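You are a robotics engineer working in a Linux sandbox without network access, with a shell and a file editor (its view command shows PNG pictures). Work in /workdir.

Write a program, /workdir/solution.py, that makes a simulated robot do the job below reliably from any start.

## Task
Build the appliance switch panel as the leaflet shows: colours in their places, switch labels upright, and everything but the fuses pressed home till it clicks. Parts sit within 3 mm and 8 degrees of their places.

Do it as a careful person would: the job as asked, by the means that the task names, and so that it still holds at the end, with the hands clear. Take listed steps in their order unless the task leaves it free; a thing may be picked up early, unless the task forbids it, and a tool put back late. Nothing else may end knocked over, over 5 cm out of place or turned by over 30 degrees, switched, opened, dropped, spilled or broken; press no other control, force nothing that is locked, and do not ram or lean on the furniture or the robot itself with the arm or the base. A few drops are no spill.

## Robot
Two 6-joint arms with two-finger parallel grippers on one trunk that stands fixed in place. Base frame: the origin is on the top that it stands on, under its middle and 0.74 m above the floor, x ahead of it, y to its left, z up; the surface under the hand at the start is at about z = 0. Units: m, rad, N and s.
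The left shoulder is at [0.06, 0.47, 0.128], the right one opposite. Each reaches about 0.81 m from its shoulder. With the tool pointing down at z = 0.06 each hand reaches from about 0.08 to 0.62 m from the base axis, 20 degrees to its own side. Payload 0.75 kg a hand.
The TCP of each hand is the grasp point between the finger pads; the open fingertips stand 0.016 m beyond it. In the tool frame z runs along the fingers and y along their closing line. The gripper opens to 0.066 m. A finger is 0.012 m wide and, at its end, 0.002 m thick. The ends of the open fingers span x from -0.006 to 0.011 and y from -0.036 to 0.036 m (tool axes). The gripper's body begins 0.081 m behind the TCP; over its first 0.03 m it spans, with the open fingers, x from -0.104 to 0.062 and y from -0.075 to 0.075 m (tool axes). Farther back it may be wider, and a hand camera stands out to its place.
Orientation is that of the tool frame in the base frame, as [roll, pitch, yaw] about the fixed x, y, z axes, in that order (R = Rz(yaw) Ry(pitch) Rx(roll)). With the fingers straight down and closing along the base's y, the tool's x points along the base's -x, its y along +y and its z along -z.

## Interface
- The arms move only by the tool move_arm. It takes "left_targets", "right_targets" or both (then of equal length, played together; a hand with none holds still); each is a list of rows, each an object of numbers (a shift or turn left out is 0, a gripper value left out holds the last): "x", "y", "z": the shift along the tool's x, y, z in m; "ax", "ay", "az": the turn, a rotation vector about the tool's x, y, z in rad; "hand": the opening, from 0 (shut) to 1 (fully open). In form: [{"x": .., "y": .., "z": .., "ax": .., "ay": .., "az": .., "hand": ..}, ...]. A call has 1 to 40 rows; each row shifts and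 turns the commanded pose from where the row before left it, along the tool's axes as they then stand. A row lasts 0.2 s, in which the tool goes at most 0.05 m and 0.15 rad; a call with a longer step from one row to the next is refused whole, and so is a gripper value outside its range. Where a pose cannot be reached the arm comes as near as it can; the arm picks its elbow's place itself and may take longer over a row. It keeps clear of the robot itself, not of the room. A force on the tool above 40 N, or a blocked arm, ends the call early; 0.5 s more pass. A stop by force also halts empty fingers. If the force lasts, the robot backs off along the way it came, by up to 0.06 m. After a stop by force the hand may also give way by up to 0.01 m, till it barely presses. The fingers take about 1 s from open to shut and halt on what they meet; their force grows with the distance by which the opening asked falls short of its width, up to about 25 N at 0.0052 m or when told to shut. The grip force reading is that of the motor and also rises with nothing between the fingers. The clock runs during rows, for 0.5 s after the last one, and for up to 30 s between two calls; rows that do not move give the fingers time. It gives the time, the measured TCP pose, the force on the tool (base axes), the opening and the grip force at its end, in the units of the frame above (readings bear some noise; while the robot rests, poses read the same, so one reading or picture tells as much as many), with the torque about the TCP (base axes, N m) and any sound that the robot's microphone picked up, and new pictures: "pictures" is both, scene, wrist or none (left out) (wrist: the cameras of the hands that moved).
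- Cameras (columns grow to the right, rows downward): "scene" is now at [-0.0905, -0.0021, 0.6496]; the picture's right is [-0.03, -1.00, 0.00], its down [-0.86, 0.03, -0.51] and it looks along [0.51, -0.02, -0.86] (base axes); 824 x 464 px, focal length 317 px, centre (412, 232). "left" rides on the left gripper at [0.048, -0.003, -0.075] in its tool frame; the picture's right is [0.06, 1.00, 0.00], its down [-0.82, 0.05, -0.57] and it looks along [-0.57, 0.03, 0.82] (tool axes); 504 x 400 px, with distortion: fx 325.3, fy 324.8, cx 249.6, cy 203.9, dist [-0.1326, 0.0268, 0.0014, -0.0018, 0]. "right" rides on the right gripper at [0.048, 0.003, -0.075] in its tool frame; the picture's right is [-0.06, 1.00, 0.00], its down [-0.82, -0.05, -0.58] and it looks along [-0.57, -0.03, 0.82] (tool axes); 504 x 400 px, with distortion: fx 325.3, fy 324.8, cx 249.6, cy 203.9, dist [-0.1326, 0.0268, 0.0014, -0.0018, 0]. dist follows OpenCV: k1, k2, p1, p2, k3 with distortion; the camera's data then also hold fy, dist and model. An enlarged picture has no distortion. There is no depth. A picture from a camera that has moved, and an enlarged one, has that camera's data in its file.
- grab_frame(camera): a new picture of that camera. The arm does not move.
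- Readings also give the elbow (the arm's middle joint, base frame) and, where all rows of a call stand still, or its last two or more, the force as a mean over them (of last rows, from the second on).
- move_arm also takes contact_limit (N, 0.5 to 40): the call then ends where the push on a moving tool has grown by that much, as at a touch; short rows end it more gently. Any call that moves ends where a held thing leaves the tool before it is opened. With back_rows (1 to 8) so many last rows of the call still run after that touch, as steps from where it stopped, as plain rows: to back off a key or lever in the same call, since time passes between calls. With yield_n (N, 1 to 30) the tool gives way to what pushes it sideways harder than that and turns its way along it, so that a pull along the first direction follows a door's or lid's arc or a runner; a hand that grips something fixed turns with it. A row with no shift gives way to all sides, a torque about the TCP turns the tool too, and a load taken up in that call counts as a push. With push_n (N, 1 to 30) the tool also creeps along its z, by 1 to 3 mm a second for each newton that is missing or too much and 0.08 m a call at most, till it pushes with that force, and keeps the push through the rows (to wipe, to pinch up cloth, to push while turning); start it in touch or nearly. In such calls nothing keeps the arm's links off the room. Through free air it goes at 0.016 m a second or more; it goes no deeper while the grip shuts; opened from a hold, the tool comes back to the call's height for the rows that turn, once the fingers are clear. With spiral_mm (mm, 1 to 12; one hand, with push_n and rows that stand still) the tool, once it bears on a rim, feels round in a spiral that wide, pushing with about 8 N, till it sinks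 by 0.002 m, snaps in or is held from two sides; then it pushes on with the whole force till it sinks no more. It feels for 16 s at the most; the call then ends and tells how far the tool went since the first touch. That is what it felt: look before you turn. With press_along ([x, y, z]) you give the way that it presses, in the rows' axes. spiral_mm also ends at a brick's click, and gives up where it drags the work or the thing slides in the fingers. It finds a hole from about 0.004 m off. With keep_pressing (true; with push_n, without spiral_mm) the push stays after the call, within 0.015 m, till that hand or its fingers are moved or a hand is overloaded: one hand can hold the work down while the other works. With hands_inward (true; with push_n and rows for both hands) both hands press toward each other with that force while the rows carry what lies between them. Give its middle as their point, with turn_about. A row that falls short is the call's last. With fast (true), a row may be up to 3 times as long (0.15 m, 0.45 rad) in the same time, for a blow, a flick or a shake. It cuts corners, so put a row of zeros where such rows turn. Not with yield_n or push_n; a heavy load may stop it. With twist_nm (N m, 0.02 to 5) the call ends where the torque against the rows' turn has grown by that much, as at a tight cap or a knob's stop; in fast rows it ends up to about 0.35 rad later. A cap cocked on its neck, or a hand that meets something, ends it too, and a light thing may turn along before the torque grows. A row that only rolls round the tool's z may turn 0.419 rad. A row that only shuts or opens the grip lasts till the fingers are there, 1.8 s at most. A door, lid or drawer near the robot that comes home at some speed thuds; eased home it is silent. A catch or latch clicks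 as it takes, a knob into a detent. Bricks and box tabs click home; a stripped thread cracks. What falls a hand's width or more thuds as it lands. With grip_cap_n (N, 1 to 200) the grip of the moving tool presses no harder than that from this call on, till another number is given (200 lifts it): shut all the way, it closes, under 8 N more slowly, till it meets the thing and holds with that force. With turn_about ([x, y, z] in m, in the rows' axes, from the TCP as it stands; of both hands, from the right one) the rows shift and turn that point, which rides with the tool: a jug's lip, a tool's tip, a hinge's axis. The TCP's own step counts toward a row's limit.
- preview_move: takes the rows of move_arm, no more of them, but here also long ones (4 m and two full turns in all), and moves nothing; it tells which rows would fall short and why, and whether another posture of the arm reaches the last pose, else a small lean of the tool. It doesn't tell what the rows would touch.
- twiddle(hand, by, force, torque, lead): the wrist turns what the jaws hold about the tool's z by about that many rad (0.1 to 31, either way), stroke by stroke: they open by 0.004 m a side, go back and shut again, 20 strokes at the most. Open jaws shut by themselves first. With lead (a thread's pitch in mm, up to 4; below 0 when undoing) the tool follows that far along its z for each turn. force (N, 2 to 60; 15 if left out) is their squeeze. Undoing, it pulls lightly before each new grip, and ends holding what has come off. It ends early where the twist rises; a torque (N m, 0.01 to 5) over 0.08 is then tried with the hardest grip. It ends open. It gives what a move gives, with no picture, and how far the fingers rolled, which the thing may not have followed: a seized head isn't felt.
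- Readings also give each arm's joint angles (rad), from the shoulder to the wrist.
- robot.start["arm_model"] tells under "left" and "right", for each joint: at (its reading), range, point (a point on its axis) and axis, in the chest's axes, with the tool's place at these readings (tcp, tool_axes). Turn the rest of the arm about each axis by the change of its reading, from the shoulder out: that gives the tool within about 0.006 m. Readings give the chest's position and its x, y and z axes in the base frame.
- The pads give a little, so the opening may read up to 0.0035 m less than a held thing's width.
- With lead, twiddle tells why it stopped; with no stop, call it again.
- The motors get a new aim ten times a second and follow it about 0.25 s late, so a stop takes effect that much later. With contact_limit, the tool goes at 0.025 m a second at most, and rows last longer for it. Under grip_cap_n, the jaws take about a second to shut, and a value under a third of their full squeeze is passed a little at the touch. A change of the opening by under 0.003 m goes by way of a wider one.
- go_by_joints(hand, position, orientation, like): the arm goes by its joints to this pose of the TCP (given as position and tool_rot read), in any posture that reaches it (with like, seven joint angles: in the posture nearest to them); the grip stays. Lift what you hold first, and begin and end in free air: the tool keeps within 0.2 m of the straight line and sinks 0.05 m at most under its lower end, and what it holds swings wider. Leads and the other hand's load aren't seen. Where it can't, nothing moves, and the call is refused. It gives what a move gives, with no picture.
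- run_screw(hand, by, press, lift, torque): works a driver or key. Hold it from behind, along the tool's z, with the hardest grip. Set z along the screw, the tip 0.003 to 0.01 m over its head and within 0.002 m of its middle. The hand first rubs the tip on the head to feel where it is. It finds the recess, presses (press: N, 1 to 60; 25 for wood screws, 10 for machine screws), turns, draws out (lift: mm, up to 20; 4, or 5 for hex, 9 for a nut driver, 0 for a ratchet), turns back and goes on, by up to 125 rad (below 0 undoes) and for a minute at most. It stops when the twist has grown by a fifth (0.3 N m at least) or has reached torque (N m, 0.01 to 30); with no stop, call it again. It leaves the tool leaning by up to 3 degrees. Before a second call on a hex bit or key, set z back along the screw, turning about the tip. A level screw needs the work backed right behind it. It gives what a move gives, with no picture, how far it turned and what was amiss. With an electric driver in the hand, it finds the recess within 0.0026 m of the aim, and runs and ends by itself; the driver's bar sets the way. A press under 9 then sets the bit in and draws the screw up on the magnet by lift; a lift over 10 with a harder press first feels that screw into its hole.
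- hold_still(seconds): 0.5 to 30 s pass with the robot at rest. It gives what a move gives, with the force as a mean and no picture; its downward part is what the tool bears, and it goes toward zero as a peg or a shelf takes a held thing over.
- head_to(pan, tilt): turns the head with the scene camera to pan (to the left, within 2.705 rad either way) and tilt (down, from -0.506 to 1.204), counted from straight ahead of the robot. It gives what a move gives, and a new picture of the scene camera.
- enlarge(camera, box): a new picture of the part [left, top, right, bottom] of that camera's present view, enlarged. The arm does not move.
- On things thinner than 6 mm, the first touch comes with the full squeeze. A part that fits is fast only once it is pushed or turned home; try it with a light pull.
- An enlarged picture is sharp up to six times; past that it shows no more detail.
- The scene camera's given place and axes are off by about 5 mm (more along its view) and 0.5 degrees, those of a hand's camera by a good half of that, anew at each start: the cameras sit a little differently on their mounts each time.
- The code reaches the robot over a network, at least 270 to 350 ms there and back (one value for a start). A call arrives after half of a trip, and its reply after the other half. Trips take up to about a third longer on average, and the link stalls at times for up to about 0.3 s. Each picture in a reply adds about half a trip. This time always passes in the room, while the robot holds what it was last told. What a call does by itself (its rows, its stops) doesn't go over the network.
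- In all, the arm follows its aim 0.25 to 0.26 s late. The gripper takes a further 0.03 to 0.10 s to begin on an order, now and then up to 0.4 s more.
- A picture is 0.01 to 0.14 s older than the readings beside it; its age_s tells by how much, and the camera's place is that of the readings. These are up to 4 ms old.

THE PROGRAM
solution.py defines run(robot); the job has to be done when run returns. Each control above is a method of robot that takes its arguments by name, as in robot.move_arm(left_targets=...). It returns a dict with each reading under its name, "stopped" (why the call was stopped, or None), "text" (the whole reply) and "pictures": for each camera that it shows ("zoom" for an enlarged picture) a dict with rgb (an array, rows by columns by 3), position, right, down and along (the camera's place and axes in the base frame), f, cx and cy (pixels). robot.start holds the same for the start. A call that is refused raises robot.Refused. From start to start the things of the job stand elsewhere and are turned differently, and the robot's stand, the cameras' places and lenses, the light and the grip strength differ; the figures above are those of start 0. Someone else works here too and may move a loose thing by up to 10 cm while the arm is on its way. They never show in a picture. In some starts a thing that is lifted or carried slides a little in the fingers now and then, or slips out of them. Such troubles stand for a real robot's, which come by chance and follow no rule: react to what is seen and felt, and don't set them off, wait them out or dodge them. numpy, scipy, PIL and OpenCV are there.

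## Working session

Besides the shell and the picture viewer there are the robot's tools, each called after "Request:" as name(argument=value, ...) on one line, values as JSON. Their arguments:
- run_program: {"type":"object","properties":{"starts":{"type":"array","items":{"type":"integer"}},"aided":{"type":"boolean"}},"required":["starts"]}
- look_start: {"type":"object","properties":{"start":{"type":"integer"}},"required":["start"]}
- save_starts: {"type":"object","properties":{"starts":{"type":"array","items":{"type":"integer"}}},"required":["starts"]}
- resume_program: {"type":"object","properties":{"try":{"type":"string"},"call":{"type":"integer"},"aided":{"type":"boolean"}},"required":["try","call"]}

Start 0 reads:
time: 0.0
left_position: [0.3261, 0.1388, 0.2351]
left_tool_rot: [3.133, -0.005, -3.14]
left_contact_force: [-0.4, 0.1, 0.2]
left_moment: [0.0, -0.02, -0.01]
left_grip_width: 0.066
left_grip_force: 0.1
left_joint angles: [0.895, 0.237, 0.0, 1.237, 0.0, 1.679, 0.895]
left_elbow: [0.1402, 0.3713, 0.4061]
right_position: [0.3256, -0.1396, 0.2345]
right_tool_rot: [-3.133, -0.009, -3.14]
right_contact_force: [-0.6, -0.6, 0.2]
right_moment: [-0.01, -0.01, -0.04]
right_grip_width: 0.0659
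right_grip_force: 0.0
right_joint angles: [0.894, 0.236, 0.0, 1.241, 0.002, 1.677, 0.892]
right_elbow: [0.1416, -0.3707, 0.4069]
chest position: [0.0001, -0.0, 0.1279]
chest axes: [[1.0, 0.0, 0.0], [0.0, 1.0, 0.0], [0.0, 0.0, 1.0]]
head pan, tilt: [-0.031, 1.031]
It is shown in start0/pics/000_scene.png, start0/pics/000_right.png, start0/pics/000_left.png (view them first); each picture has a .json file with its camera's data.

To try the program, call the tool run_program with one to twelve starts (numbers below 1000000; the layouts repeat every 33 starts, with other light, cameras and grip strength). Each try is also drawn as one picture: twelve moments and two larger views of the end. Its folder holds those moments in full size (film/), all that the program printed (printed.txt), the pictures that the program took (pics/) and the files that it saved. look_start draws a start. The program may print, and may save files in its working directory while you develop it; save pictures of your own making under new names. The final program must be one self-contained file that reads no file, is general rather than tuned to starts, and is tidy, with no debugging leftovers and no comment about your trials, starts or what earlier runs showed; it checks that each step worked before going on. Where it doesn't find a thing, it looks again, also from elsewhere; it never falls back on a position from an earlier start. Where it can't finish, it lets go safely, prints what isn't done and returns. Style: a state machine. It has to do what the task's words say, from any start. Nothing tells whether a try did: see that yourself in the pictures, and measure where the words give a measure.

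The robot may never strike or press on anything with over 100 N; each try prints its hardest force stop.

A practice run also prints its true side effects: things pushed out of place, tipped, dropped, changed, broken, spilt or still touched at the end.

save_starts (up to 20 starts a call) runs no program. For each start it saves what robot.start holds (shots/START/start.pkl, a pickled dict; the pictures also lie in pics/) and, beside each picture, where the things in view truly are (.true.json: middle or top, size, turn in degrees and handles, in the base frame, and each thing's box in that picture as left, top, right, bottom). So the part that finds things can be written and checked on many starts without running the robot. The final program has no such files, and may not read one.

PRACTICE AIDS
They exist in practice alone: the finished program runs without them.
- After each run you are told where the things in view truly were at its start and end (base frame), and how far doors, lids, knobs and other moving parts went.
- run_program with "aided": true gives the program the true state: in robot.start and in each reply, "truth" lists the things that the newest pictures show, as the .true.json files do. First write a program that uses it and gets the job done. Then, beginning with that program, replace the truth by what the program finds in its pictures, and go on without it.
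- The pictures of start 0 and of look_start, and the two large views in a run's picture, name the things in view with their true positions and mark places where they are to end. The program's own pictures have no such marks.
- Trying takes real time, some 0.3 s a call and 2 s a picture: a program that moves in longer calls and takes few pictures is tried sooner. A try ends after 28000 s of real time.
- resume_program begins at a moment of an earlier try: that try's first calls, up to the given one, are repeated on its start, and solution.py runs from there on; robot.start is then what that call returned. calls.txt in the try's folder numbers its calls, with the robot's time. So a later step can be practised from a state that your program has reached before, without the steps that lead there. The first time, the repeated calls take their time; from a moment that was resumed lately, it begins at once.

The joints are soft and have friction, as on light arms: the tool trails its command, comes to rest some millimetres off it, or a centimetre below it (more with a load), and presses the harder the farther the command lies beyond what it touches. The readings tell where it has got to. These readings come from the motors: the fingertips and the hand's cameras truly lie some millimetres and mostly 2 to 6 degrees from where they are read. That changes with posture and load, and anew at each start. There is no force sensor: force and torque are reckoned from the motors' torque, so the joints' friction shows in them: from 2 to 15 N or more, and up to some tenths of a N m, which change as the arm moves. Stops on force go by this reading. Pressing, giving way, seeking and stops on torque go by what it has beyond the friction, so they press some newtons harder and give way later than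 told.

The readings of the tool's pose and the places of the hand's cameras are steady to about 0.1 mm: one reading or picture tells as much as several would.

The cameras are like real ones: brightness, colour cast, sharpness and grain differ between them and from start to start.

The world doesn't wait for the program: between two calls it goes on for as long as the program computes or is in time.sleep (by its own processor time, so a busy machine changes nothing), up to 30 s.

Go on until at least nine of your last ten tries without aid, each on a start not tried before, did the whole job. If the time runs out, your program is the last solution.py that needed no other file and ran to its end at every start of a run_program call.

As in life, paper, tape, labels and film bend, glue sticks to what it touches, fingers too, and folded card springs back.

```bash
cd /workdir; ls -laR . | head -50; cat start0/pics/*.json; nproc; free -g; python3 -c "import cv2, scipy, numpy; print(cv2.__version__, scipy.__version__, numpy.__version__)"
```

```text
.:
total 16
drwxr-xr-x  4 agent agent 4096 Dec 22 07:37 .
drwxr-xr-x 22 root  root  4096 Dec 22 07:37 ..
drwxr-xr-x  2 agent agent 4096 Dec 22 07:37 pics
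drwxr-xr-x  3 agent agent 4096 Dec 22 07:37 start0

./pics:
total 8
drwxr-xr-x 2 agent agent 4096 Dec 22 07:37 .
drwxr-xr-x 4 agent agent 4096 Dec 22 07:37 ..

./start0:
total 12
drwxr-xr-x 3 agent agent 4096 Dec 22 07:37 .
drwxr-xr-x 4 agent agent 4096 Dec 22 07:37 ..
drwxr-xr-x 2 agent agent 4096 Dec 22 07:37 pics

./start0/pics:
total 1000
drwxr-xr-x 2 agent agent   4096 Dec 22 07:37 .
drwxr-xr-x 3 agent agent   4096 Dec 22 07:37 ..
-rw-r--r-- 1 agent agent    275 Jan  1  1970 000_left.json
-rw-r--r-- 1 agent agent 240043 Jan  1  1970 000_left.png
-rw-r--r-- 1 agent agent    280 Jan  1  1970 000_right.json
-rw-r--r-- 1 agent agent 236930 Jan  1  1970 000_right.png
-rw-r--r-- 1 agent agent    200 Jan  1  1970 000_scene.json
-rw-r--r-- 1 agent agent 520197 Jan  1  1970 000_scene.png
{"position": [0.2796, 0.1352, 0.3104], "right": [-0.0614, 0.9981, 0.009], "down": [0.8201, 0.0453, 0.5705], "along": [0.569, 0.0425, -0.8213], "f": 325.3, "cx": 249.6, "cy": 203.9, "fy": 324.8, "dist": [-0.1326, 0.0268, 0.0014, -0.0018, 0], "model": "radial", "age_s": 0.037}{"position": [0.2789, -0.1355, 0.3108], "right": [0.0581, 0.9983, -0.0095], "down": [0.8215, -0.0424, 0.5687], "along": [0.5673, -0.0408, -0.8226], "f": 325.3, "cx": 249.6, "cy": 203.9, "fy": 324.8, "dist": [-0.1326, 0.0268, 0.0014, -0.0018, 0], "model": "radial", "age_s": 0.021}{"position": [-0.0905, -0.0021, 0.6496], "right": [-0.0308, -0.9995, 0.0], "down": [-0.8574, 0.0264, -0.514], "along": [0.5138, -0.0158, -0.8578], "f": 317.2, "cx": 412.0, "cy": 232.0, "age_s": 0.034}2
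               total        used        free      shared  buff/cache   available
Mem:               3           0           3           0           0           3
Swap:              0           0           0
4.12.0 1.16.1 2.3.5
```

View /workdir/start0/pics/000_scene.png

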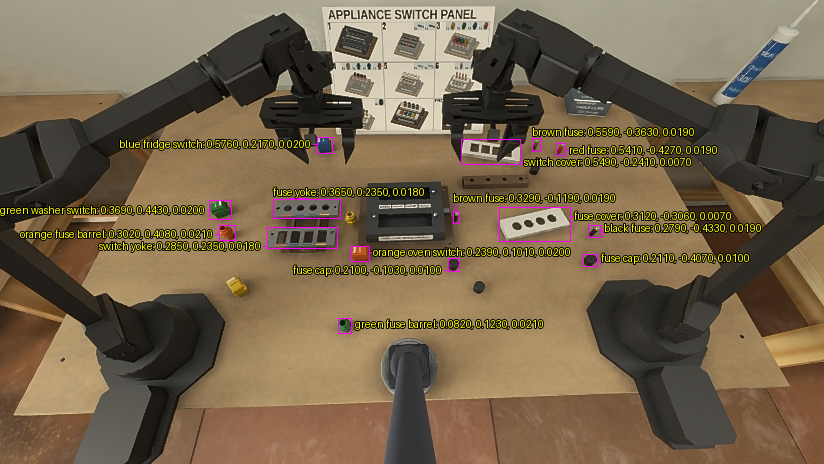

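View /workdir/start0/pics/000_right.png

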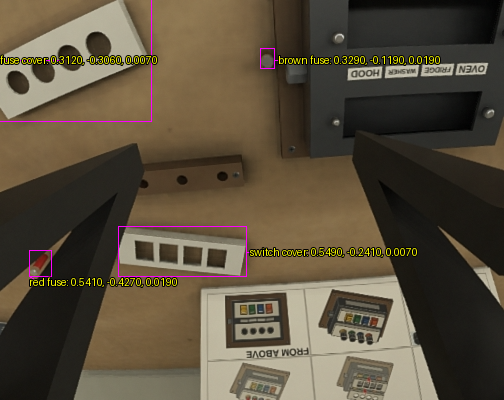

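View /workdir/start0/pics/000_left.png

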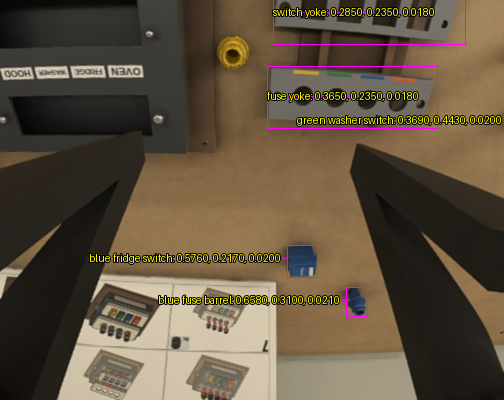

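Request:
save_starts(starts=[0,1,2,3,4,5,6,7,8,9,10,11,12,13,14,15,16,17,18,19])

```text
shots/0: start.pkl, pics/000_scene.true.json, pics/000_right.true.json, pics/000_left.true.json
shots/1: start.pkl, pics/000_scene.true.json, pics/000_right.true.json, pics/000_left.true.json
shots/2: start.pkl, pics/000_scene.true.json, pics/000_right.true.json, pics/000_left.true.json
shots/3: start.pkl, pics/000_scene.true.json, pics/000_right.true.json, pics/000_left.true.json
shots/4: start.pkl, pics/000_scene.true.json, pics/000_right.true.json, pics/000_left.true.json
shots/5: start.pkl, pics/000_scene.true.json, pics/000_right.true.json, pics/000_left.true.json
shots/6: start.pkl, pics/000_scene.true.json, pics/000_right.true.json, pics/000_left.true.json
shots/7: start.pkl, pics/000_scene.true.json, pics/000_right.true.json, pics/000_left.true.json
shots/8: start.pkl, pics/000_scene.true.json, pics/000_right.true.json, pics/000_left.true.json
shots/9: start.pkl, pics/000_scene.true.json, pics/000_right.true.json, pics/000_left.true.json
shots/10: start.pkl, pics/000_scene.true.json, pics/000_right.true.json, pics/000_left.true.json
shots/11: start.pkl, pics/000_scene.true.json, pics/000_right.true.json, pics/000_left.true.json
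shots/12: start.pkl, pics/000_scene.true.json, pics/000_right.true.json, pics/000_left.true.json
shots/13: start.pkl, pics/000_scene.true.json, pics/000_right.true.json, pics/000_left.true.json
shots/14: start.pkl, pics/000_scene.true.json, pics/000_right.true.json, pics/000_left.true.json
shots/15: start.pkl, pics/000_scene.true.json, pics/000_right.true.json, pics/000_left.true.json
shots/16: start.pkl, pics/000_scene.true.json, pics/000_right.true.json, pics/000_left.true.json
shots/17: start.pkl, pics/000_scene.true.json, pics/000_right.true.json, pics/000_left.true.json
shots/18: start.pkl, pics/000_scene.true.json, pics/000_right.true.json, pics/000_left.true.json
shots/19: start.pkl, pics/000_scene.true.json, pics/000_right.true.json, pics/000_left.true.json
```

Request:
look_start(start=1)

```text
time: 0.0
left_position: [0.3112, 0.1699, 0.2898]
left_tool_rot: [3.133, -0.007, 3.142]
left_contact_force: [-0.3, -0.8, -1.1]
left_moment: [-0.01, 0.01, 0.0]
left_grip_width: 0.0659
left_grip_force: 0.1
left_joint angles: [0.874, 0.147, 0.0, 1.178, 0.0, 1.829, 0.873]
left_elbow: [0.1259, 0.3913, 0.4167]
right_position: [0.3181, -0.1559, 0.2797]
right_tool_rot: [-3.133, -0.007, -3.142]
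right_contact_force: [-0.4, -1.1, 0.2]
right_moment: [0.0, 0.0, 0.0]
right_grip_width: 0.0659
right_grip_force: 0.0
right_joint angles: [0.883, 0.197, 0.0, 1.143, 0.0, 1.813, 0.881]
right_elbow: [0.1315, -0.3791, 0.4115]
chest position: [-0.0, 0.0, 0.1279]
chest axes: [[1.0, 0.0, 0.0], [0.0, 1.0, 0.0], [0.0, 0.0, 1.0]]
head pan, tilt: [-0.182, 1.018]
pictures: runs/002_start1/pics/000_scene.png, runs/002_start1/pics/000_right.png, runs/002_start1/pics/000_left.png
```

```bash
cd /workdir; ls . shots/0 shots/0/pics runs/*; python3 -c "
import json
d=json.load(open('shots/0/pics/000_scene.true.json'))
print(type(d))
for t in (d if isinstance(d,list) else d.items()): print(t)
"
```

```text
.:
pics
runs
shots
start0

runs/002_start1:
pics

shots/0:
pics
start.pkl

shots/0/pics:
000_left.json
000_left.png
000_left.true.json
000_right.json
000_right.png
000_right.true.json
000_scene.json
000_scene.png
000_scene.true.json
<class 'dict'>
('time_s', 0.0)
('things', [{'name': 'brown fuse', 'centre': [0.559, -0.363, 0.019], 'size': [0.01, 0.01, 0.038], 'yaw': 42.0, 'tilt': 0, 'foot_top_z': [0.0, 0.038], 'box': [532, 138, 540, 151]}, {'name': 'black fuse', 'centre': [0.279, -0.433, 0.019], 'size': [0.01, 0.01, 0.038], 'yaw': -34.0, 'tilt': 0, 'foot_top_z': [0.0, 0.038], 'box': [588, 225, 600, 237]}, {'name': 'brown fuse', 'centre': [0.329, -0.119, 0.019], 'size': [0.01, 0.01, 0.038], 'yaw': 108.0, 'tilt': 0, 'foot_top_z': [0.0, 0.038], 'box': [453, 211, 459, 223]}, {'name': 'red fuse', 'centre': [0.541, -0.427, 0.019], 'size': [0.01, 0.01, 0.038], 'yaw': 38.0, 'tilt': 0, 'foot_top_z': [0.0, 0.038], 'box': [556, 143, 565, 155]}, {'name': 'fuse yoke', 'centre': [0.365, 0.235, 0.018], 'size': [0.15, 0.046, 0.008], 'yaw': -90.0, 'tilt': 0, 'foot_top_z': [0.014, 0.022], 'box': [273, 199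, 340, 218]}, {'name': 'fuse cover', 'centre': [0.312, -0.306, 0.007], 'size': [0.156, 0.052, 0.013], 'yaw': 102.0, 'tilt': 0, 'foot_top_z': [0.0, 0.013], 'box': [499, 207, 570, 241]}, {'name': 'switch yoke', 'centre': [0.285, 0.235, 0.018], 'size': [0.15, 0.046, 0.008], 'yaw': -90.0, 'tilt': 0, 'foot_top_z': [0.014, 0.022], 'box': [267, 227, 337, 248]}, {'name': 'switch cover', 'centre': [0.549, -0.241, 0.007], 'size': [0.156, 0.052, 0.013], 'yaw': 76.0, 'tilt': 0, 'foot_top_z': [0.0, 0.013], 'box': [461, 139, 520, 164]}, {'name': 'orange oven switch', 'centre': [0.239, 0.101, 0.02], 'size': [0.025, 0.038, 0.04], 'yaw': 0.0, 'tilt': 0, 'foot_top_z': [0.0, 0.04], 'box': [351, 246, 369, 261]}, {'name': 'orange fuse barrel', 'centre': [0.302, 0.408, 0.021], 'size': [0.026, 0.026, 0.041], 'yaw': -27.0, 'tilt': 0, 'foot_top_z': [0.0, 0.041], 'box': [219, 225, 235, 240]}, {'name': 'fuse cap', 'centre': [0.21, -0.103, 0.01], 'size': [0.022, 0.022, 0.02], 'yaw': 5.0, 'tilt': 0, 'foot_top_z': [0.0, 0.02], 'box': [448, 258, 459, 271]}, {'name': 'blue fridge switch', 'centre': [0.576, 0.217, 0.02], 'size': [0.025, 0.038, 0.04], 'yaw': 7.0, 'tilt': 0, 'foot_top_z': [0.0, 0.04], 'box': [317, 137, 332, 153]}, {'name': 'blue fuse barrel', 'centre': [0.658, 0.31, 0.021], 'size': [0.026, 0.026, 0.041], 'yaw': -176.0, 'tilt': 0, 'foot_top_z': [0.0, 0.041]}, {'name': 'fuse cap', 'centre': [0.211, -0.407, 0.01], 'size': [0.022, 0.022, 0.02], 'yaw': -100.0, 'tilt': 0, 'foot_top_z': [0.0, 0.02], 'box': [583, 254, 597, 266]}, {'name': 'green washer switch', 'centre': [0.369, 0.443, 0.02], 'size': [0.025, 0.038, 0.04], 'yaw': -157.0, 'tilt': 0, 'foot_top_z': [0.0, 0.04], 'box': [209, 200, 231, 219]}, {'name': 'green fuse barrel', 'centre': [0.082, 0.123, 0.021], 'size': [0.026, 0.026, 0.041],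 'yaw': -157.0, 'tilt': 0, 'foot_top_z': [0.0, 0.041], 'box': [338, 318, 351, 333]}])
```

View /workdir/runs/002_start1/pics/000_scene.png

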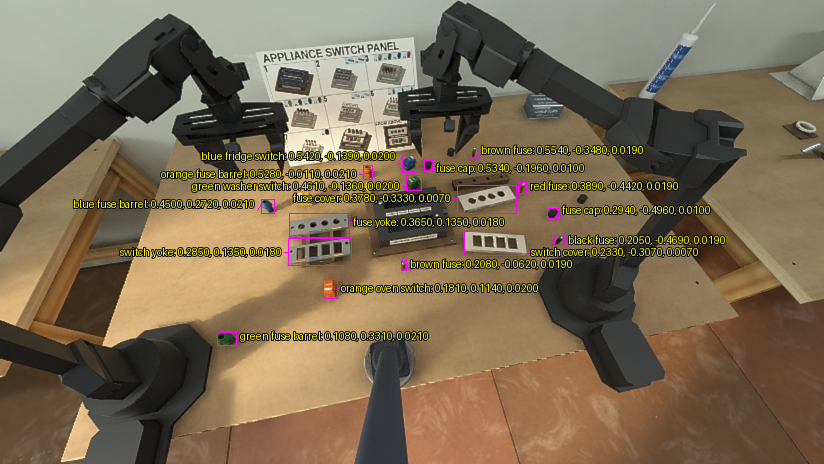

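```bash
cd /workdir; python3 -c "
import pickle
d=pickle.load(open('shots/0/start.pkl','rb'))
for k,v in d.items():
    if k=='pictures':
        for c,p in v.items(): print(c,{a:(b if a!='rgb' else b.shape) for a,b in p.items()})
    else: print(k,':',v)
"
python3 - <<'E'
import json,glob
for s in range(0,20):
    names={}
    for c in ['scene','left','right']:
        d=json.load(open(f'/workdir/shots/{s}/pics/000_{c}.true.json'))
        if s==0: print(d.keys())
        for t in d['things']:
            names[(t['name'],tuple(t['centre']))]=t
    print(s)
    for k,t in sorted(names.items()): print('   ',t['name'],t['centre'],t['size'],t['yaw'],t['tilt'], {a:b for a,b in t.items() if a not in('name','centre','size','yaw','tilt','box','foot_top_z')})
    if s>=3: break
E
```

```text
stopped : None
text : time: 0.0
left_position: [0.3261, 0.1388, 0.2351]
left_tool_rot: [3.133, -0.005, -3.14]
left_contact_force: [-0.4, 0.1, 0.2]
left_moment: [0.0, -0.02, -0.01]
left_grip_width: 0.066
left_grip_force: 0.1
left_joint angles: [0.895, 0.237, 0.0, 1.237, 0.0, 1.679, 0.895]
left_elbow: [0.1402, 0.3713, 0.4061]
right_position: [0.3256, -0.1396, 0.2345]
right_tool_rot: [-3.133, -0.009, -3.14]
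right_contact_force: [-0.6, -0.6, 0.2]
right_moment: [-0.01, -0.01, -0.04]
right_grip_width: 0.0659
right_grip_force: 0.0
right_joint angles: [0.894, 0.236, 0.0, 1.241, 0.002, 1.677, 0.892]
right_elbow: [0.1416, -0.3707, 0.4069]
chest position: [0.0001, -0.0, 0.1279]
chest axes: [[1.0, 0.0, 0.0], [0.0, 1.0, 0.0], [0.0, 0.0, 1.0]]
head pan, tilt: [-0.031, 1.031]
time : 0.0
left_position : [0.3261, 0.1388, 0.2351]
left_tool_rot : [3.133, -0.005, -3.14]
left_contact_force : [-0.4, 0.1, 0.2]
left_moment : [0.0, -0.02, -0.01]
left_grip_width : 0.066
left_grip_force : 0.1
left_joint angles : [0.895, 0.237, 0.0, 1.237, 0.0, 1.679, 0.895]
left_elbow : [0.1402, 0.3713, 0.4061]
right_position : [0.3256, -0.1396, 0.2345]
right_tool_rot : [-3.133, -0.009, -3.14]
right_contact_force : [-0.6, -0.6, 0.2]
right_moment : [-0.01, -0.01, -0.04]
right_grip_width : 0.0659
right_grip_force : 0.0
right_joint angles : [0.894, 0.236, 0.0, 1.241, 0.002, 1.677, 0.892]
right_elbow : [0.1416, -0.3707, 0.4069]
chest position : [0.0001, -0.0, 0.1279]
chest axes : [[1.0, 0.0, 0.0], [0.0, 1.0, 0.0], [0.0, 0.0, 1.0]]
head pan, tilt : [-0.031, 1.031]
scene {'position': array([-0.0905, -0.0021,  0.6496]), 'right': array([-0.0308, -0.9995,  0.    ]), 'down': array([-0.8574,  0.0264, -0.514 ]), 'along': array([ 0.5138, -0.0158, -0.8578]), 'f': 317.2, 'cx': 412.0, 'cy': 232.0, 'age_s': 0.034, 'rgb': (464, 824, 3)}
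right {'position': array([ 0.2789, -0.1355,  0.3108]), 'right': array([ 0.0581,  0.9983, -0.0095]), 'down': array([ 0.8215, -0.0424,  0.5687]), 'along': array([ 0.5673, -0.0408, -0.8226]), 'f': 325.3, 'cx': 249.6, 'cy': 203.9, 'fy': 324.8, 'dist': array([-0.1326,  0.0268,  0.0014, -0.0018,  0.    ]), 'model': 'radial', 'age_s': 0.021, 'rgb': (400, 504, 3)}
left {'position': array([0.2796, 0.1352, 0.3104]), 'right': array([-0.0614,  0.9981,  0.009 ]), 'down': array([0.8201, 0.0453, 0.5705]), 'along': array([ 0.569 ,  0.0425, -0.8213]), 'f': 325.3, 'cx': 249.6, 'cy': 203.9, 'fy': 324.8, 'dist': array([-0.1326,  0.0268,  0.0014, -0.0018,  0.    ]), 'model': 'radial', 'age_s': 0.037, 'rgb': (400, 504, 3)}
arm_model : {'left': {'at': [0.89448, 0.23702, 0.0, 1.23657, -0.00035, 1.67883, 0.89466], 'range': [[-3.05433, 3.05433], [-1.81514, 1.22173], [0.0, 0.0], [0.03491, 3.10669], [-3.05433, 3.05433], [-1.8326, 2.19911], [-3.05433, 3.05433]], 'point': [[0.06, 0.47, -0.048], [0.06, 0.47, 0.0], [0.06, 0.47, 0.0], [0.1403, 0.3699, 0.2777], [0.2649, 0.2147, 0.2971], [0.3272, 0.137, 0.3068], [0.3265, 0.138, 0.202]], 'axis': [[0.0, 0.0, -1.0], [0.7799, 0.6259, 0.0], [0.0, 0.0, 0.0], [0.7799, 0.6259, 0.0], [-0.623, 0.7762, -0.097], [0.7799, 0.6259, 0.0004], [0.0065, -0.0087, 0.9999]], 'slides': [False, False, False, False, False, False, False], 'tcp': [0.326, 0.1388, 0.107], 'tool_axes': [[-1.0, -0.0011, 0.0057], [-0.001, 1.0, 0.0087], [-0.0057, 0.0087, -0.9999]]}, 'right': {'at': [0.89343, 0.2351, 0.0, 1.24128, 0.00105, 1.67779, 0.89117], 'range': [[-3.05433, 3.05433], [-1.81514, 1.22173], [0.0, 0.0], [0.03491, 3.10669], [-3.05433, 3.05433], [-1.8326, 2.19911], [-3.05433, 3.05433]], 'point': [[0.06, -0.47, -0.048], [0.06, -0.47, 0.0], [0.06, -0.47, 0.0], [0.1401, -0.3704, 0.2779], [0.2649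, -0.2153, 0.2968], [0.3273, -0.1377, 0.3062], [0.3264, -0.1387, 0.2015]], 'axis': [[0.0, 0.0, 1.0], [-0.7792, 0.6267, 0.0], [0.0, 0.0, 0.0], [-0.7792, 0.6267, 0.0], [0.624, 0.7758, 0.0942], [-0.7793, 0.6267, 0.0011], [-0.0088, -0.0092, -0.9999]], 'slides': [False, False, False, False, False, False, False], 'tcp': [0.3256, -0.1395, 0.1065], 'tool_axes': [[-1.0, -0.0015, 0.008], [-0.0015, 1.0, -0.0092], [-0.008, -0.0092, -0.9999]]}}
dict_keys(['time_s', 'things'])
dict_keys(['time_s', 'things'])
dict_keys(['time_s', 'things'])
0
    black fuse [0.279, -0.433, 0.019] [0.01, 0.01, 0.038] -34.0 0 {}
    blue fridge switch [0.576, 0.217, 0.02] [0.025, 0.038, 0.04] 7.0 0 {}
    blue fuse barrel [0.658, 0.31, 0.021] [0.026, 0.026, 0.041] -176.0 0 {}
    brown fuse [0.329, -0.119, 0.019] [0.01, 0.01, 0.038] 108.0 0 {}
    brown fuse [0.559, -0.363, 0.019] [0.01, 0.01, 0.038] 42.0 0 {}
    fuse cap [0.21, -0.103, 0.01] [0.022, 0.022, 0.02] 5.0 0 {}
    fuse cap [0.211, -0.407, 0.01] [0.022, 0.022, 0.02] -100.0 0 {}
    fuse cover [0.312, -0.306, 0.007] [0.156, 0.052, 0.013] 102.0 0 {}
    fuse yoke [0.365, 0.235, 0.018] [0.15, 0.046, 0.008] -90.0 0 {}
    green fuse barrel [0.082, 0.123, 0.021] [0.026, 0.026, 0.041] -157.0 0 {}
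    green washer switch [0.369, 0.443, 0.02] [0.025, 0.038, 0.04] -157.0 0 {}
    orange fuse barrel [0.302, 0.408, 0.021] [0.026, 0.026, 0.041] -27.0 0 {}
    orange oven switch [0.239, 0.101, 0.02] [0.025, 0.038, 0.04] 0.0 0 {}
    red fuse [0.541, -0.427, 0.019] [0.01, 0.01, 0.038] 38.0 0 {}
    switch cover [0.549, -0.241, 0.007] [0.156, 0.052, 0.013] 76.0 0 {}
    switch yoke [0.285, 0.235, 0.018] [0.15, 0.046, 0.008] -90.0 0 {}
1
    black fuse [0.205, -0.469, 0.019] [0.01, 0.01, 0.038] 22.0 0 {}
    blue fridge switch [0.542, -0.139, 0.02] [0.025, 0.038, 0.04] -150.0 0 {}
    blue fuse barrel [0.45, 0.272, 0.021] [0.026, 0.026, 0.041] -32.0 0 {}
    brown fuse [0.208, -0.062, 0.019] [0.01, 0.01, 0.038] 57.0 0 {}
    brown fuse [0.554, -0.348, 0.019] [0.01, 0.01, 0.038] -23.0 0 {}
    fuse cap [0.294, -0.496, 0.01] [0.022, 0.022, 0.02] 21.0 0 {}
    fuse cap [0.534, -0.196, 0.01] [0.022, 0.022, 0.02] 176.0 0 {}
    fuse cover [0.378, -0.333, 0.007] [0.156, 0.052, 0.013] -84.0 0 {}
    fuse yoke [0.365, 0.135, 0.018] [0.15, 0.046, 0.008] -90.0 0 {}
    green fuse barrel [0.108, 0.331, 0.021] [0.026, 0.026, 0.041] -56.0 0 {}
    green washer switch [0.461, -0.136, 0.02] [0.025, 0.038, 0.04] 28.0 0 {}
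    orange fuse barrel [0.528, -0.011, 0.021] [0.026, 0.026, 0.041] 106.0 0 {}
    orange oven switch [0.181, 0.114, 0.02] [0.025, 0.038, 0.04] 85.0 0 {}
    red fuse [0.389, -0.442, 0.019] [0.01, 0.01, 0.038] -14.0 0 {}
    switch cover [0.233, -0.307, 0.007] [0.156, 0.052, 0.013] -105.0 0 {}
    switch yoke [0.285, 0.135, 0.018] [0.15, 0.046, 0.008] -90.0 0 {}
2
    black fuse [0.309, -0.467, 0.019] [0.01, 0.01, 0.038] 170.0 0 {}
    blue fridge switch [0.493, 0.16, 0.02] [0.025, 0.038, 0.04] -96.0 0 {}
    blue fuse barrel [0.275, 0.475, 0.021] [0.026, 0.026, 0.041] 151.0 0 {}
    brown fuse [0.512, 0.056, 0.019] [0.01, 0.01, 0.038] -157.0 0 {}
    brown fuse [0.557, -0.115, 0.019] [0.01, 0.01, 0.038] -73.0 0 {}
    fuse cap [0.3, -0.1, 0.01] [0.022, 0.022, 0.02] 83.0 0 {}
    fuse cap [0.321, -0.265, 0.01] [0.022, 0.022, 0.02] 122.0 0 {}
    fuse cover [0.382, -0.233, 0.007] [0.156, 0.052, 0.013] -87.0 0 {}
    fuse yoke [0.364, 0.296, 0.018] [0.15, 0.046, 0.008] -90.0 0 {}
    green fuse barrel [0.164, 0.258, 0.021] [0.026, 0.026, 0.041] 125.0 0 {}
    green washer switch [0.333, 0.531, 0.02] [0.025, 0.038, 0.04] -64.0 0 {}
    orange fuse barrel [0.485, 0.098, 0.021] [0.026, 0.026, 0.041] -1.0 0 {}
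    orange oven switch [0.5, -0.004, 0.02] [0.025, 0.038, 0.04] -31.0 0 {}
    red fuse [0.33, -0.136, 0.019] [0.01, 0.01, 0.038] -95.0 0 {}
    switch cover [0.189, -0.165, 0.007] [0.156, 0.052, 0.013] 52.0 0 {}
    switch yoke [0.285, 0.285, 0.018] [0.15, 0.046, 0.008] -90.0 0 {}
3
    black fuse [0.436, -0.08, 0.019] [0.01, 0.01, 0.038] 139.0 0 {}
    blue fridge switch [0.467, 0.041, 0.02] [0.025, 0.038, 0.04] -83.0 0 {}
    blue fuse barrel [0.494, 0.22, 0.021] [0.026, 0.026, 0.041] 145.0 0 {}
    brown fuse [0.315, -0.263, 0.019] [0.01, 0.01, 0.038] 172.0 0 {}
    brown fuse [0.548, -0.301, 0.019] [0.01, 0.01, 0.038] 80.0 0 {}
    fuse cap [0.362, -0.533, 0.01] [0.022, 0.022, 0.02] 39.0 0 {}
    fuse cap [0.514, -0.465, 0.01] [0.022, 0.022, 0.02] -20.0 0 {}
    fuse cover [0.367, -0.333, 0.007] [0.156, 0.052, 0.013] 92.0 0 {}
    fuse yoke [0.362, 0.122, 0.018] [0.15, 0.046, 0.008] -91.0 0 {}
    green fuse barrel [0.205, 0.013, 0.021] [0.026, 0.026, 0.041] -137.0 0 {}
    green washer switch [0.533, -0.049, 0.02] [0.025, 0.038, 0.04] 49.0 0 {}
    orange fuse barrel [0.118, 0.248, 0.021] [0.026, 0.026, 0.041] -101.0 0 {}
    orange oven switch [0.469, 0.4, 0.02] [0.025, 0.038, 0.04] -84.0 0 {}
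    red fuse [0.501, -0.273, 0.019] [0.01, 0.01, 0.038] 134.0 0 {}
    switch cover [0.221, -0.38, 0.007] [0.156, 0.052, 0.013] -8.0 0 {}
    switch yoke [0.295, 0.148, 0.018] [0.15, 0.046, 0.008] -90.0 0 {}
```

```bash
cd /workdir; mkdir -p dev; cat > solution.py <<'E'
import numpy as np, pickle
from scipy.spatial.transform import Rotation as Rot
from PIL import Image

def run(robot):
    r = robot.start
    # move both hands outward: tool x = -base x ; tool y = base y
    L=[dict(x=0.0,y=0.04,z=-0.01) for i in range(7)]
    R=[dict(x=0.0,y=-0.04,z=-0.01) for i in range(7)]
    r=robot.move_arm(left_targets=L,right_targets=R,pictures='both')
    print(r['text'])
    Image.fromarray(r['pictures']['scene']['rgb']).save('scene.png')
    r=robot.head_to(pan=0.0,tilt=0.65)
    print(r['text'])
    Image.fromarray(r['pictures']['scene']['rgb']).save('scene2.png')
    for i,b in enumerate([[320,120,500,280],[330,130,420,200],[400,130,490,200],[330,190,420,260],[400,190,490,260]]):
        r=robot.enlarge(camera='scene',box=b)
        print(r['text'], {k:v for k,v in r['pictures']['zoom'].items() if k!='rgb'}, r['pictures']['zoom']['rgb'].shape)
        Image.fromarray(r['pictures']['zoom']['rgb']).save('z%d.png'%i)
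    r=robot.head_to(pan=0.0,tilt=1.0)
    for i,b in enumerate([[340,170,480,270],[250,170,390,280],[440,120,600,270]]):
        r=robot.enlarge(camera='scene',box=b)
        Image.fromarray(r['pictures']['zoom']['rgb']).save('y%d.png'%i)
E
```

```text
(no output)
```

Request:
run_program(starts=[0], aided=true)

```text
start 0: the program ran to its end; ended at 12 s after 11 calls; force stops 0; side effects: none; picture: runs/003_start0/film.png
truly, at the start (base frame, m): brown fuse middle [0.559, -0.363, 0.019], turned 42.0 degrees; black fuse middle [0.279, -0.433, 0.019], turned -34.0 degrees; brown fuse middle [0.329, -0.119, 0.019], turned 108.0 degrees; red fuse middle [0.541, -0.427, 0.019], turned 38.0 degrees; fuse yoke middle [0.365, 0.235, 0.018], turned -90.0 degrees; fuse cover middle [0.312, -0.306, 0.007], turned 102.0 degrees; switch yoke middle [0.285, 0.235, 0.018], turned -90.0 degrees; switch cover middle [0.549, -0.241, 0.007], turned 76.0 degrees; orange oven switch middle [0.239, 0.101, 0.02], turned 0.0 degrees; orange fuse barrel middle [0.302, 0.408, 0.021], turned -27.0 degrees; fuse cap middle [0.21, -0.103, 0.01], turned 5.0 degrees; blue fridge switch middle [0.576, 0.217, 0.02], turned 7.0 degrees; blue fuse barrel middle [0.658, 0.31, 0.021], turned -176.0 degrees; fuse cap middle [0.211, -0.407, 0.01], turned -100.0 degrees; green washer switch middle [0.369, 0.443, 0.02], turned -157.0 degrees; green fuse barrel middle [0.082, 0.123, 0.021], turned -157.0 degrees
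truly, at the end (base frame, m): brown fuse middle [0.559, -0.363, 0.019], turned 42.0 degrees; black fuse middle [0.279, -0.433, 0.019], turned -34.0 degrees; brown fuse middle [0.329, -0.119, 0.019], turned 108.0 degrees; red fuse middle [0.541, -0.427, 0.019], turned 38.0 degrees; fuse yoke middle [0.365, 0.235, 0.018], turned -90.0 degrees; fuse cover middle [0.312, -0.306, 0.007], turned 102.0 degrees; switch yoke middle [0.285, 0.235, 0.018], turned -90.0 degrees; switch cover middle [0.549, -0.241, 0.007], turned 76.0 degrees; orange oven switch middle [0.239, 0.101, 0.02], turned 0.0 degrees; orange fuse barrel middle [0.302, 0.408, 0.021], turned -27.0 degrees; fuse cap middle [0.21, -0.103, 0.01], turned 5.0 degrees; blue fridge switch middle [0.576, 0.217, 0.02], turned 7.0 degrees; blue fuse barrel middle [0.658, 0.31, 0.021], turned -176.0 degrees; fuse cap middle [0.211, -0.407, 0.01], turned -100.0 degrees; green washer switch middle [0.369, 0.443, 0.02], turned -157.0 degrees; green fuse barrel middle [0.082, 0.123, 0.021], turned -157.0 degrees
f: [3.142, -2.793]
right joints allow a turn about the tool's z of: [2.793, -3.142]
chest position: [0.0001, -0.0, 0.1279]
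chest axes: [[1.0, 0.0, 0.0], [0.0, 1.0, 0.0], [0.0, 0.0, 1.0]]
head pan, tilt: [-0.031, 1.031]
time: 4.3
left_position: [0.3272, 0.4185, 0.3023]
left_tool_rot: [-3.14, -0.019, -3.14]
left_contact_force: [2.6, -1.1, 0.9]
left_moment: [0.02, -0.13, 0.01]
left_grip_width: 0.066
left_grip_force: 0.1
left_joint angles: [0.187, -0.248, 0.0, 1.588, 0.005, 1.82, 0.19]
left_elbow: [0.0466, 0.4713, 0.4349]
right_position: [0.3287, -0.4188, 0.3015]
right_tool_rot: [3.14, -0.026, -3.14]
right_contact_force: [0.4, 0.7, -1.3]
right_moment: [-0.01, 0.02, -0.01]
right_grip_width: 0.0659
right_grip_force: 0.1
right_joint angles: [0.183, -0.241, 0.0, 1.583, 0.007, 1.824, 0.183]
right_elbow: [0.0479, -0.4741, 0.4335]
chest position: [0.0001, -0.0, 0.1279]
chest axes: [[1.0, 0.0, 0.0], [0.0, 1.0, 0.0], [0.0, 0.0, 1.0]]
head pan, tilt: [-0.002, 0.649]
2.90 times; it has an f, cx and cy of its own {'position': array([-7.040e-02, -1.000e-04,  6.804e-01]), 'right': array([-0.0016, -1.    ,  0.    ]), 'down': array([-0.6048,  0.001 , -0.7964]), 'along': array([ 0.7964, -0.0013, -0.6048]), 'f': 919.9, 'cx': 417.8, 'cy': 324.8, 'age_s': 0.05} (464, 824, 3)
6.63 times; it has an f, cx and cy of its own {'position': array([-7.040e-02, -1.000e-04,  6.804e-01]), 'right': array([-0.0016, -1.    ,  0.    ]), 'down': array([-0.6048,  0.001 , -0.7964]), 'along': array([ 0.7964, -0.0013, -0.6048]), 'f': 2102.7, 'cx': 657.3, 'cy': 676.1, 'age_s': 0.025} (464, 824, 3)
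6.63 times; it has an f, cx and cy of its own {'position': array([-7.040e-02, -1.000e-04,  6.804e-01]), 'right': array([-0.0016, -1.    ,  0.    ]), 'down': array([-0.6048,  0.001 , -0.7964]), 'along': array([ 0.7964, -0.0013, -0.6048]), 'f': 2102.7, 'cx': 193.3, 'cy': 676.1, 'age_s': 0.053} (464, 824, 3)
6.63 times; it has an f, cx and cy of its own {'position': array([-7.040e-02, -1.000e-04,  6.804e-01]), 'right': array([-0.0016, -1.    ,  0.    ]), 'down': array([-0.6048,  0.001 , -0.7964]), 'along': array([ 0.7964, -0.0013, -0.6048]), 'f': 2102.7, 'cx': 657.3, 'cy': 278.4, 'age_s': 0.028} (464, 824, 3)
6.63 times; it has an f, cx and cy of its own {'position': array([-7.040e-02, -1.000e-04,  6.804e-01]), 'right': array([-0.0016, -1.    ,  0.    ]), 'down': array([-0.6048,  0.001 , -0.7964]), 'along': array([ 0.7964, -0.0013, -0.6048]), 'f': 2102.7, 'cx': 193.3, 'cy': 278.4, 'age_s': 0.037} (464, 824, 3)
```

```bash
cd /workdir; ls -R runs/003_start0; head -40 runs/003_start0/printed.txt; cat runs/003_start0/calls.txt
```

```text
runs/003_start0:
calls.txt
film
film.png
pics
printed.txt
scene.png
scene2.png
solution.py
y0.png
y1.png
y2.png
z0.png
z1.png
z2.png
z3.png
z4.png

runs/003_start0/film:
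00_0s.png
01_0s.png
02_2s.png
03_2s.png
04_2s.png
05_4s.png
06_4s.png
07_9s.png
08_9s.png
09_9s.png
10_12s.png
11_12s.png

runs/003_start0/pics:
000_left.json
000_left.png
000_right.json
000_right.png
000_scene.json
000_scene.png
001_left.json
001_left.png
001_right.json
001_right.png
001_scene.json
001_scene.png
002_scene.json
002_scene.png
003_zoom.json
003_zoom.png
004_zoom.json
004_zoom.png
005_zoom.json
005_zoom.png
006_zoom.json
006_zoom.png
007_zoom.json
007_zoom.png
008_scene.json
008_scene.png
009_zoom.json
009_zoom.png
010_zoom.json
010_zoom.png
011_zoom.json
011_zoom.png
time: 2.1
left_position: [0.3277, 0.417, 0.3024]
left_tool_rot: [3.141, -0.017, -3.14]
left_contact_force: [3.8, -0.3, 0.8]
left_moment: [-0.04, -0.13, -0.01]
left_grip_width: 0.066
left_grip_force: 0.1
left_joint angles: [0.192, -0.248, 0.0, 1.588, 0.005, 1.819, 0.192]
left_elbow: [0.0466, 0.4713, 0.4349]
right_position: [0.3292, -0.4167, 0.3003]
right_tool_rot: [3.141, -0.03, -3.138]
right_contact_force: [0.5, -0.3, -1.9]
right_moment: [0.04, -0.14, -0.04]
right_grip_width: 0.0659
right_grip_force: 0.1
right_joint angles: [0.19, -0.236, 0.0, 1.585, 0.005, 1.822, 0.188]
right_elbow: [0.0439, -0.472, 0.4332]
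left joints allow a turn about the tool's z of: [3.142, -2.793]
right joints allow a turn about the tool's z of: [2.793, -3.142]
chest position: [0.0001, -0.0, 0.1279]
chest axes: [[1.0, 0.0, 0.0], [0.0, 1.0, 0.0], [0.0, 0.0, 1.0]]
head pan, tilt: [-0.031, 1.031]
time: 4.3
left_position: [0.3272, 0.4185, 0.3023]
left_tool_rot: [-3.14, -0.019, -3.14]
left_contact_force: [2.6, -1.1, 0.9]
left_moment: [0.02, -0.13, 0.01]
left_grip_width: 0.066
left_grip_force: 0.1
left_joint angles: [0.187, -0.248, 0.0, 1.588, 0.005, 1.82, 0.19]
left_elbow: [0.0466, 0.4713, 0.4349]
right_position: [0.3287, -0.4188, 0.3015]
right_tool_rot: [3.14, -0.026, -3.14]
right_contact_force: [0.4, 0.7, -1.3]
right_moment: [-0.01, 0.02, -0.01]
right_grip_width: 0.0659
right_grip_force: 0.1
right_joint angles: [0.183, -0.241, 0.0, 1.583, 0.007, 1.824, 0.183]
right_elbow: [0.0479, -0.4741, 0.4335]
chest position: [0.0001, -0.0, 0.1279]
1 2.1 s move_arm
2 4.3 s head_to
3 5.0 s enlarge
4 5.6 s enlarge
5 6.3 s enlarge
6 6.9 s enlarge
7 7.5 s enlarge
8 9.4 s head_to
9 9.9 s enlarge
10 10.6 s enlarge
11 11.2 s enlarge
```

View /workdir/runs/003_start0/film.png

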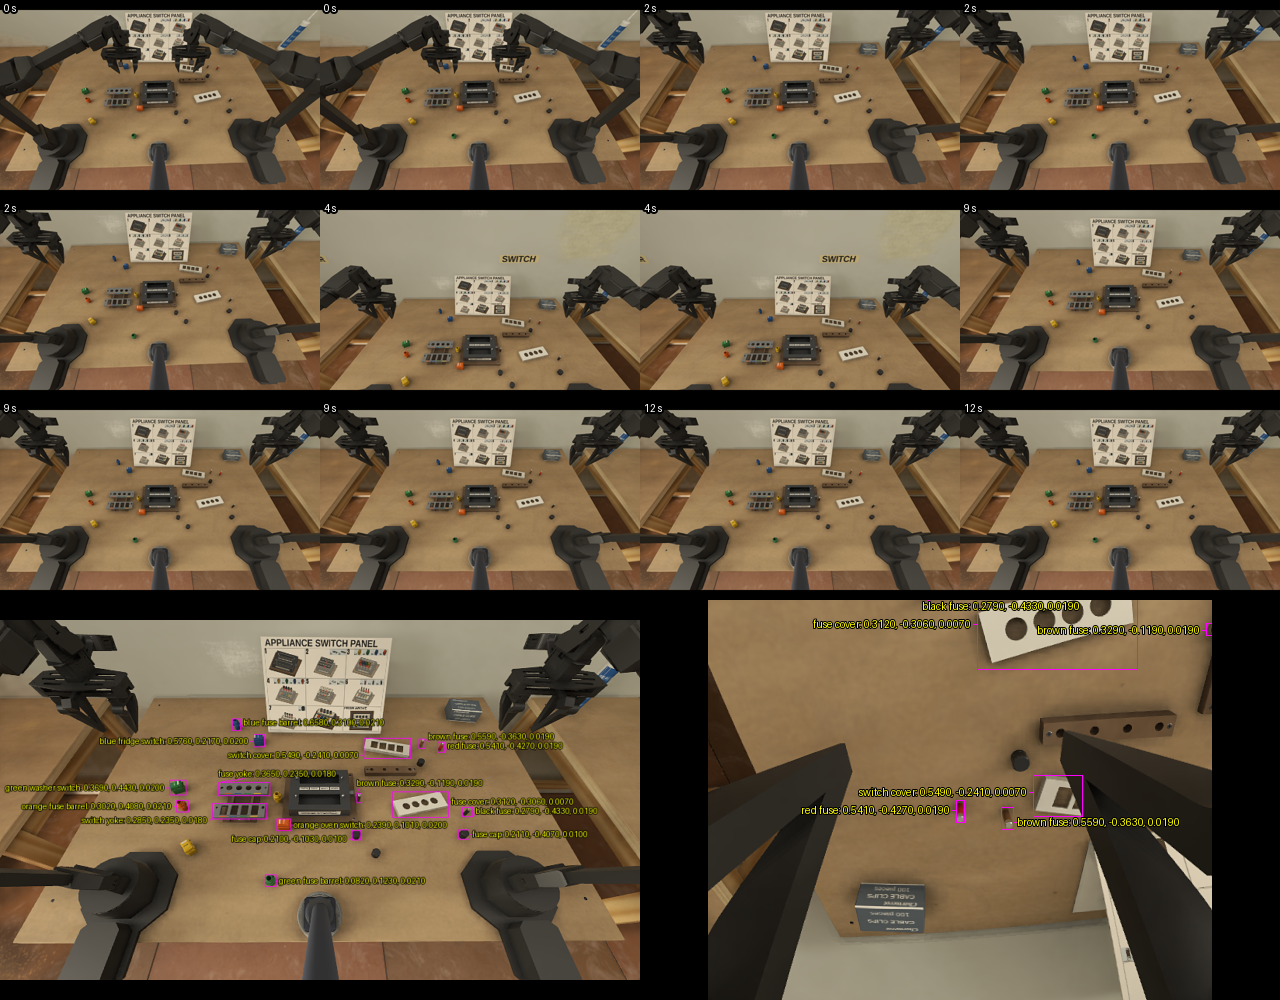

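View /workdir/runs/003_start0/z0.png

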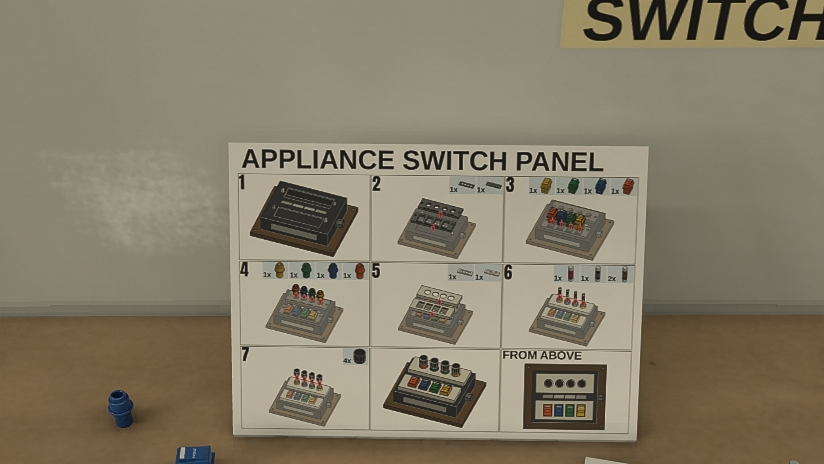

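View /workdir/runs/003_start0/z3.png

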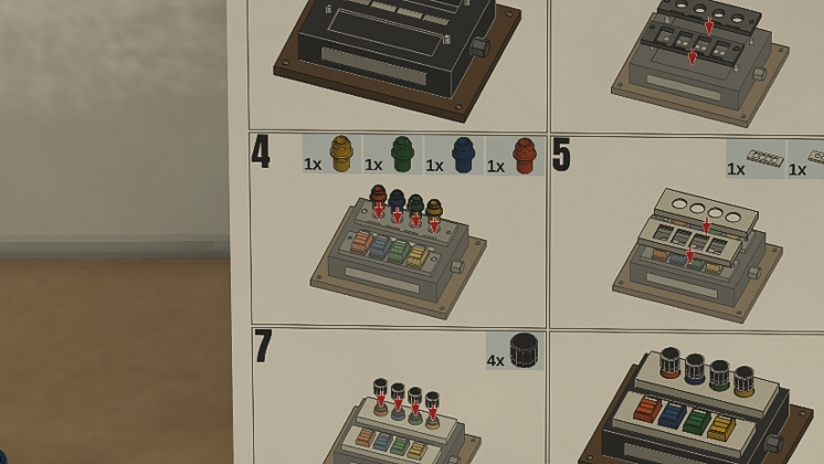

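View /workdir/runs/003_start0/z4.png

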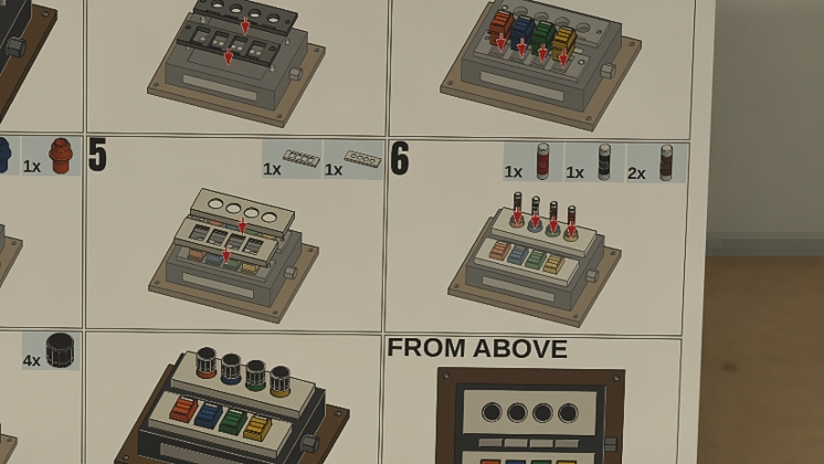

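View /workdir/runs/003_start0/y0.png

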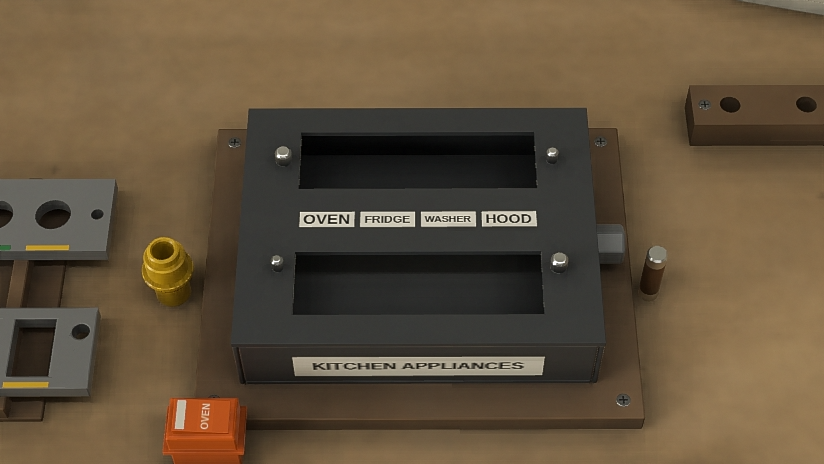

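View /workdir/runs/003_start0/y1.png

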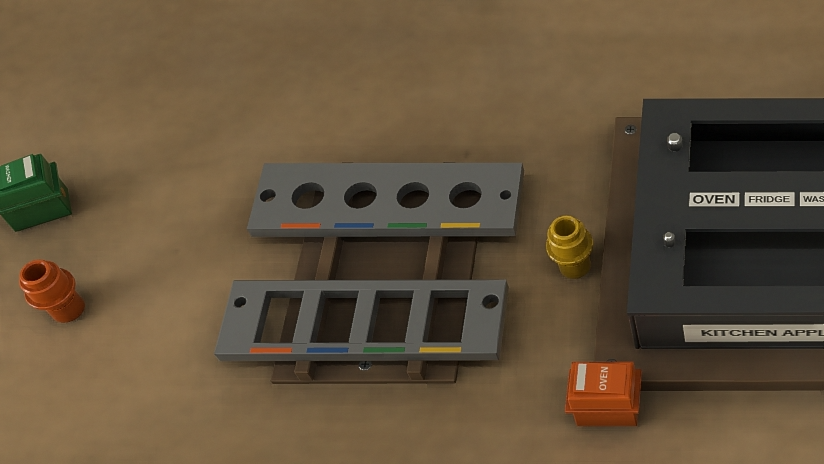

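View /workdir/runs/003_start0/y2.png

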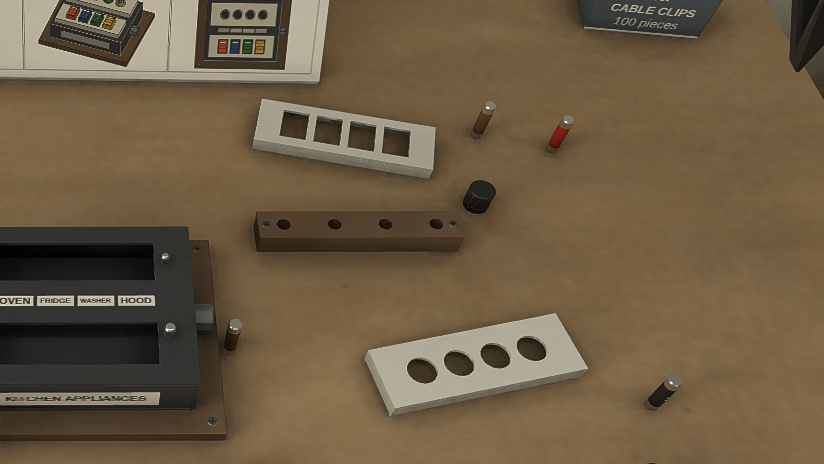

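```bash
cd /workdir; python3 - <<'E'
from PIL import Image
import numpy as np
for k in range(2):
    ims=[Image.open(f'shots/{s}/pics/000_scene.png').crop((112,0,712,380)) for s in range(k*9+2,k*9+11)]
    W=Image.new('RGB',(1800,1140))
    for i,im in enumerate(ims): W.paste(im,((i%3)*600,(i//3)*380))
    W.save(f'dev/m{k}.png')
E
```

```text
(no output)
```

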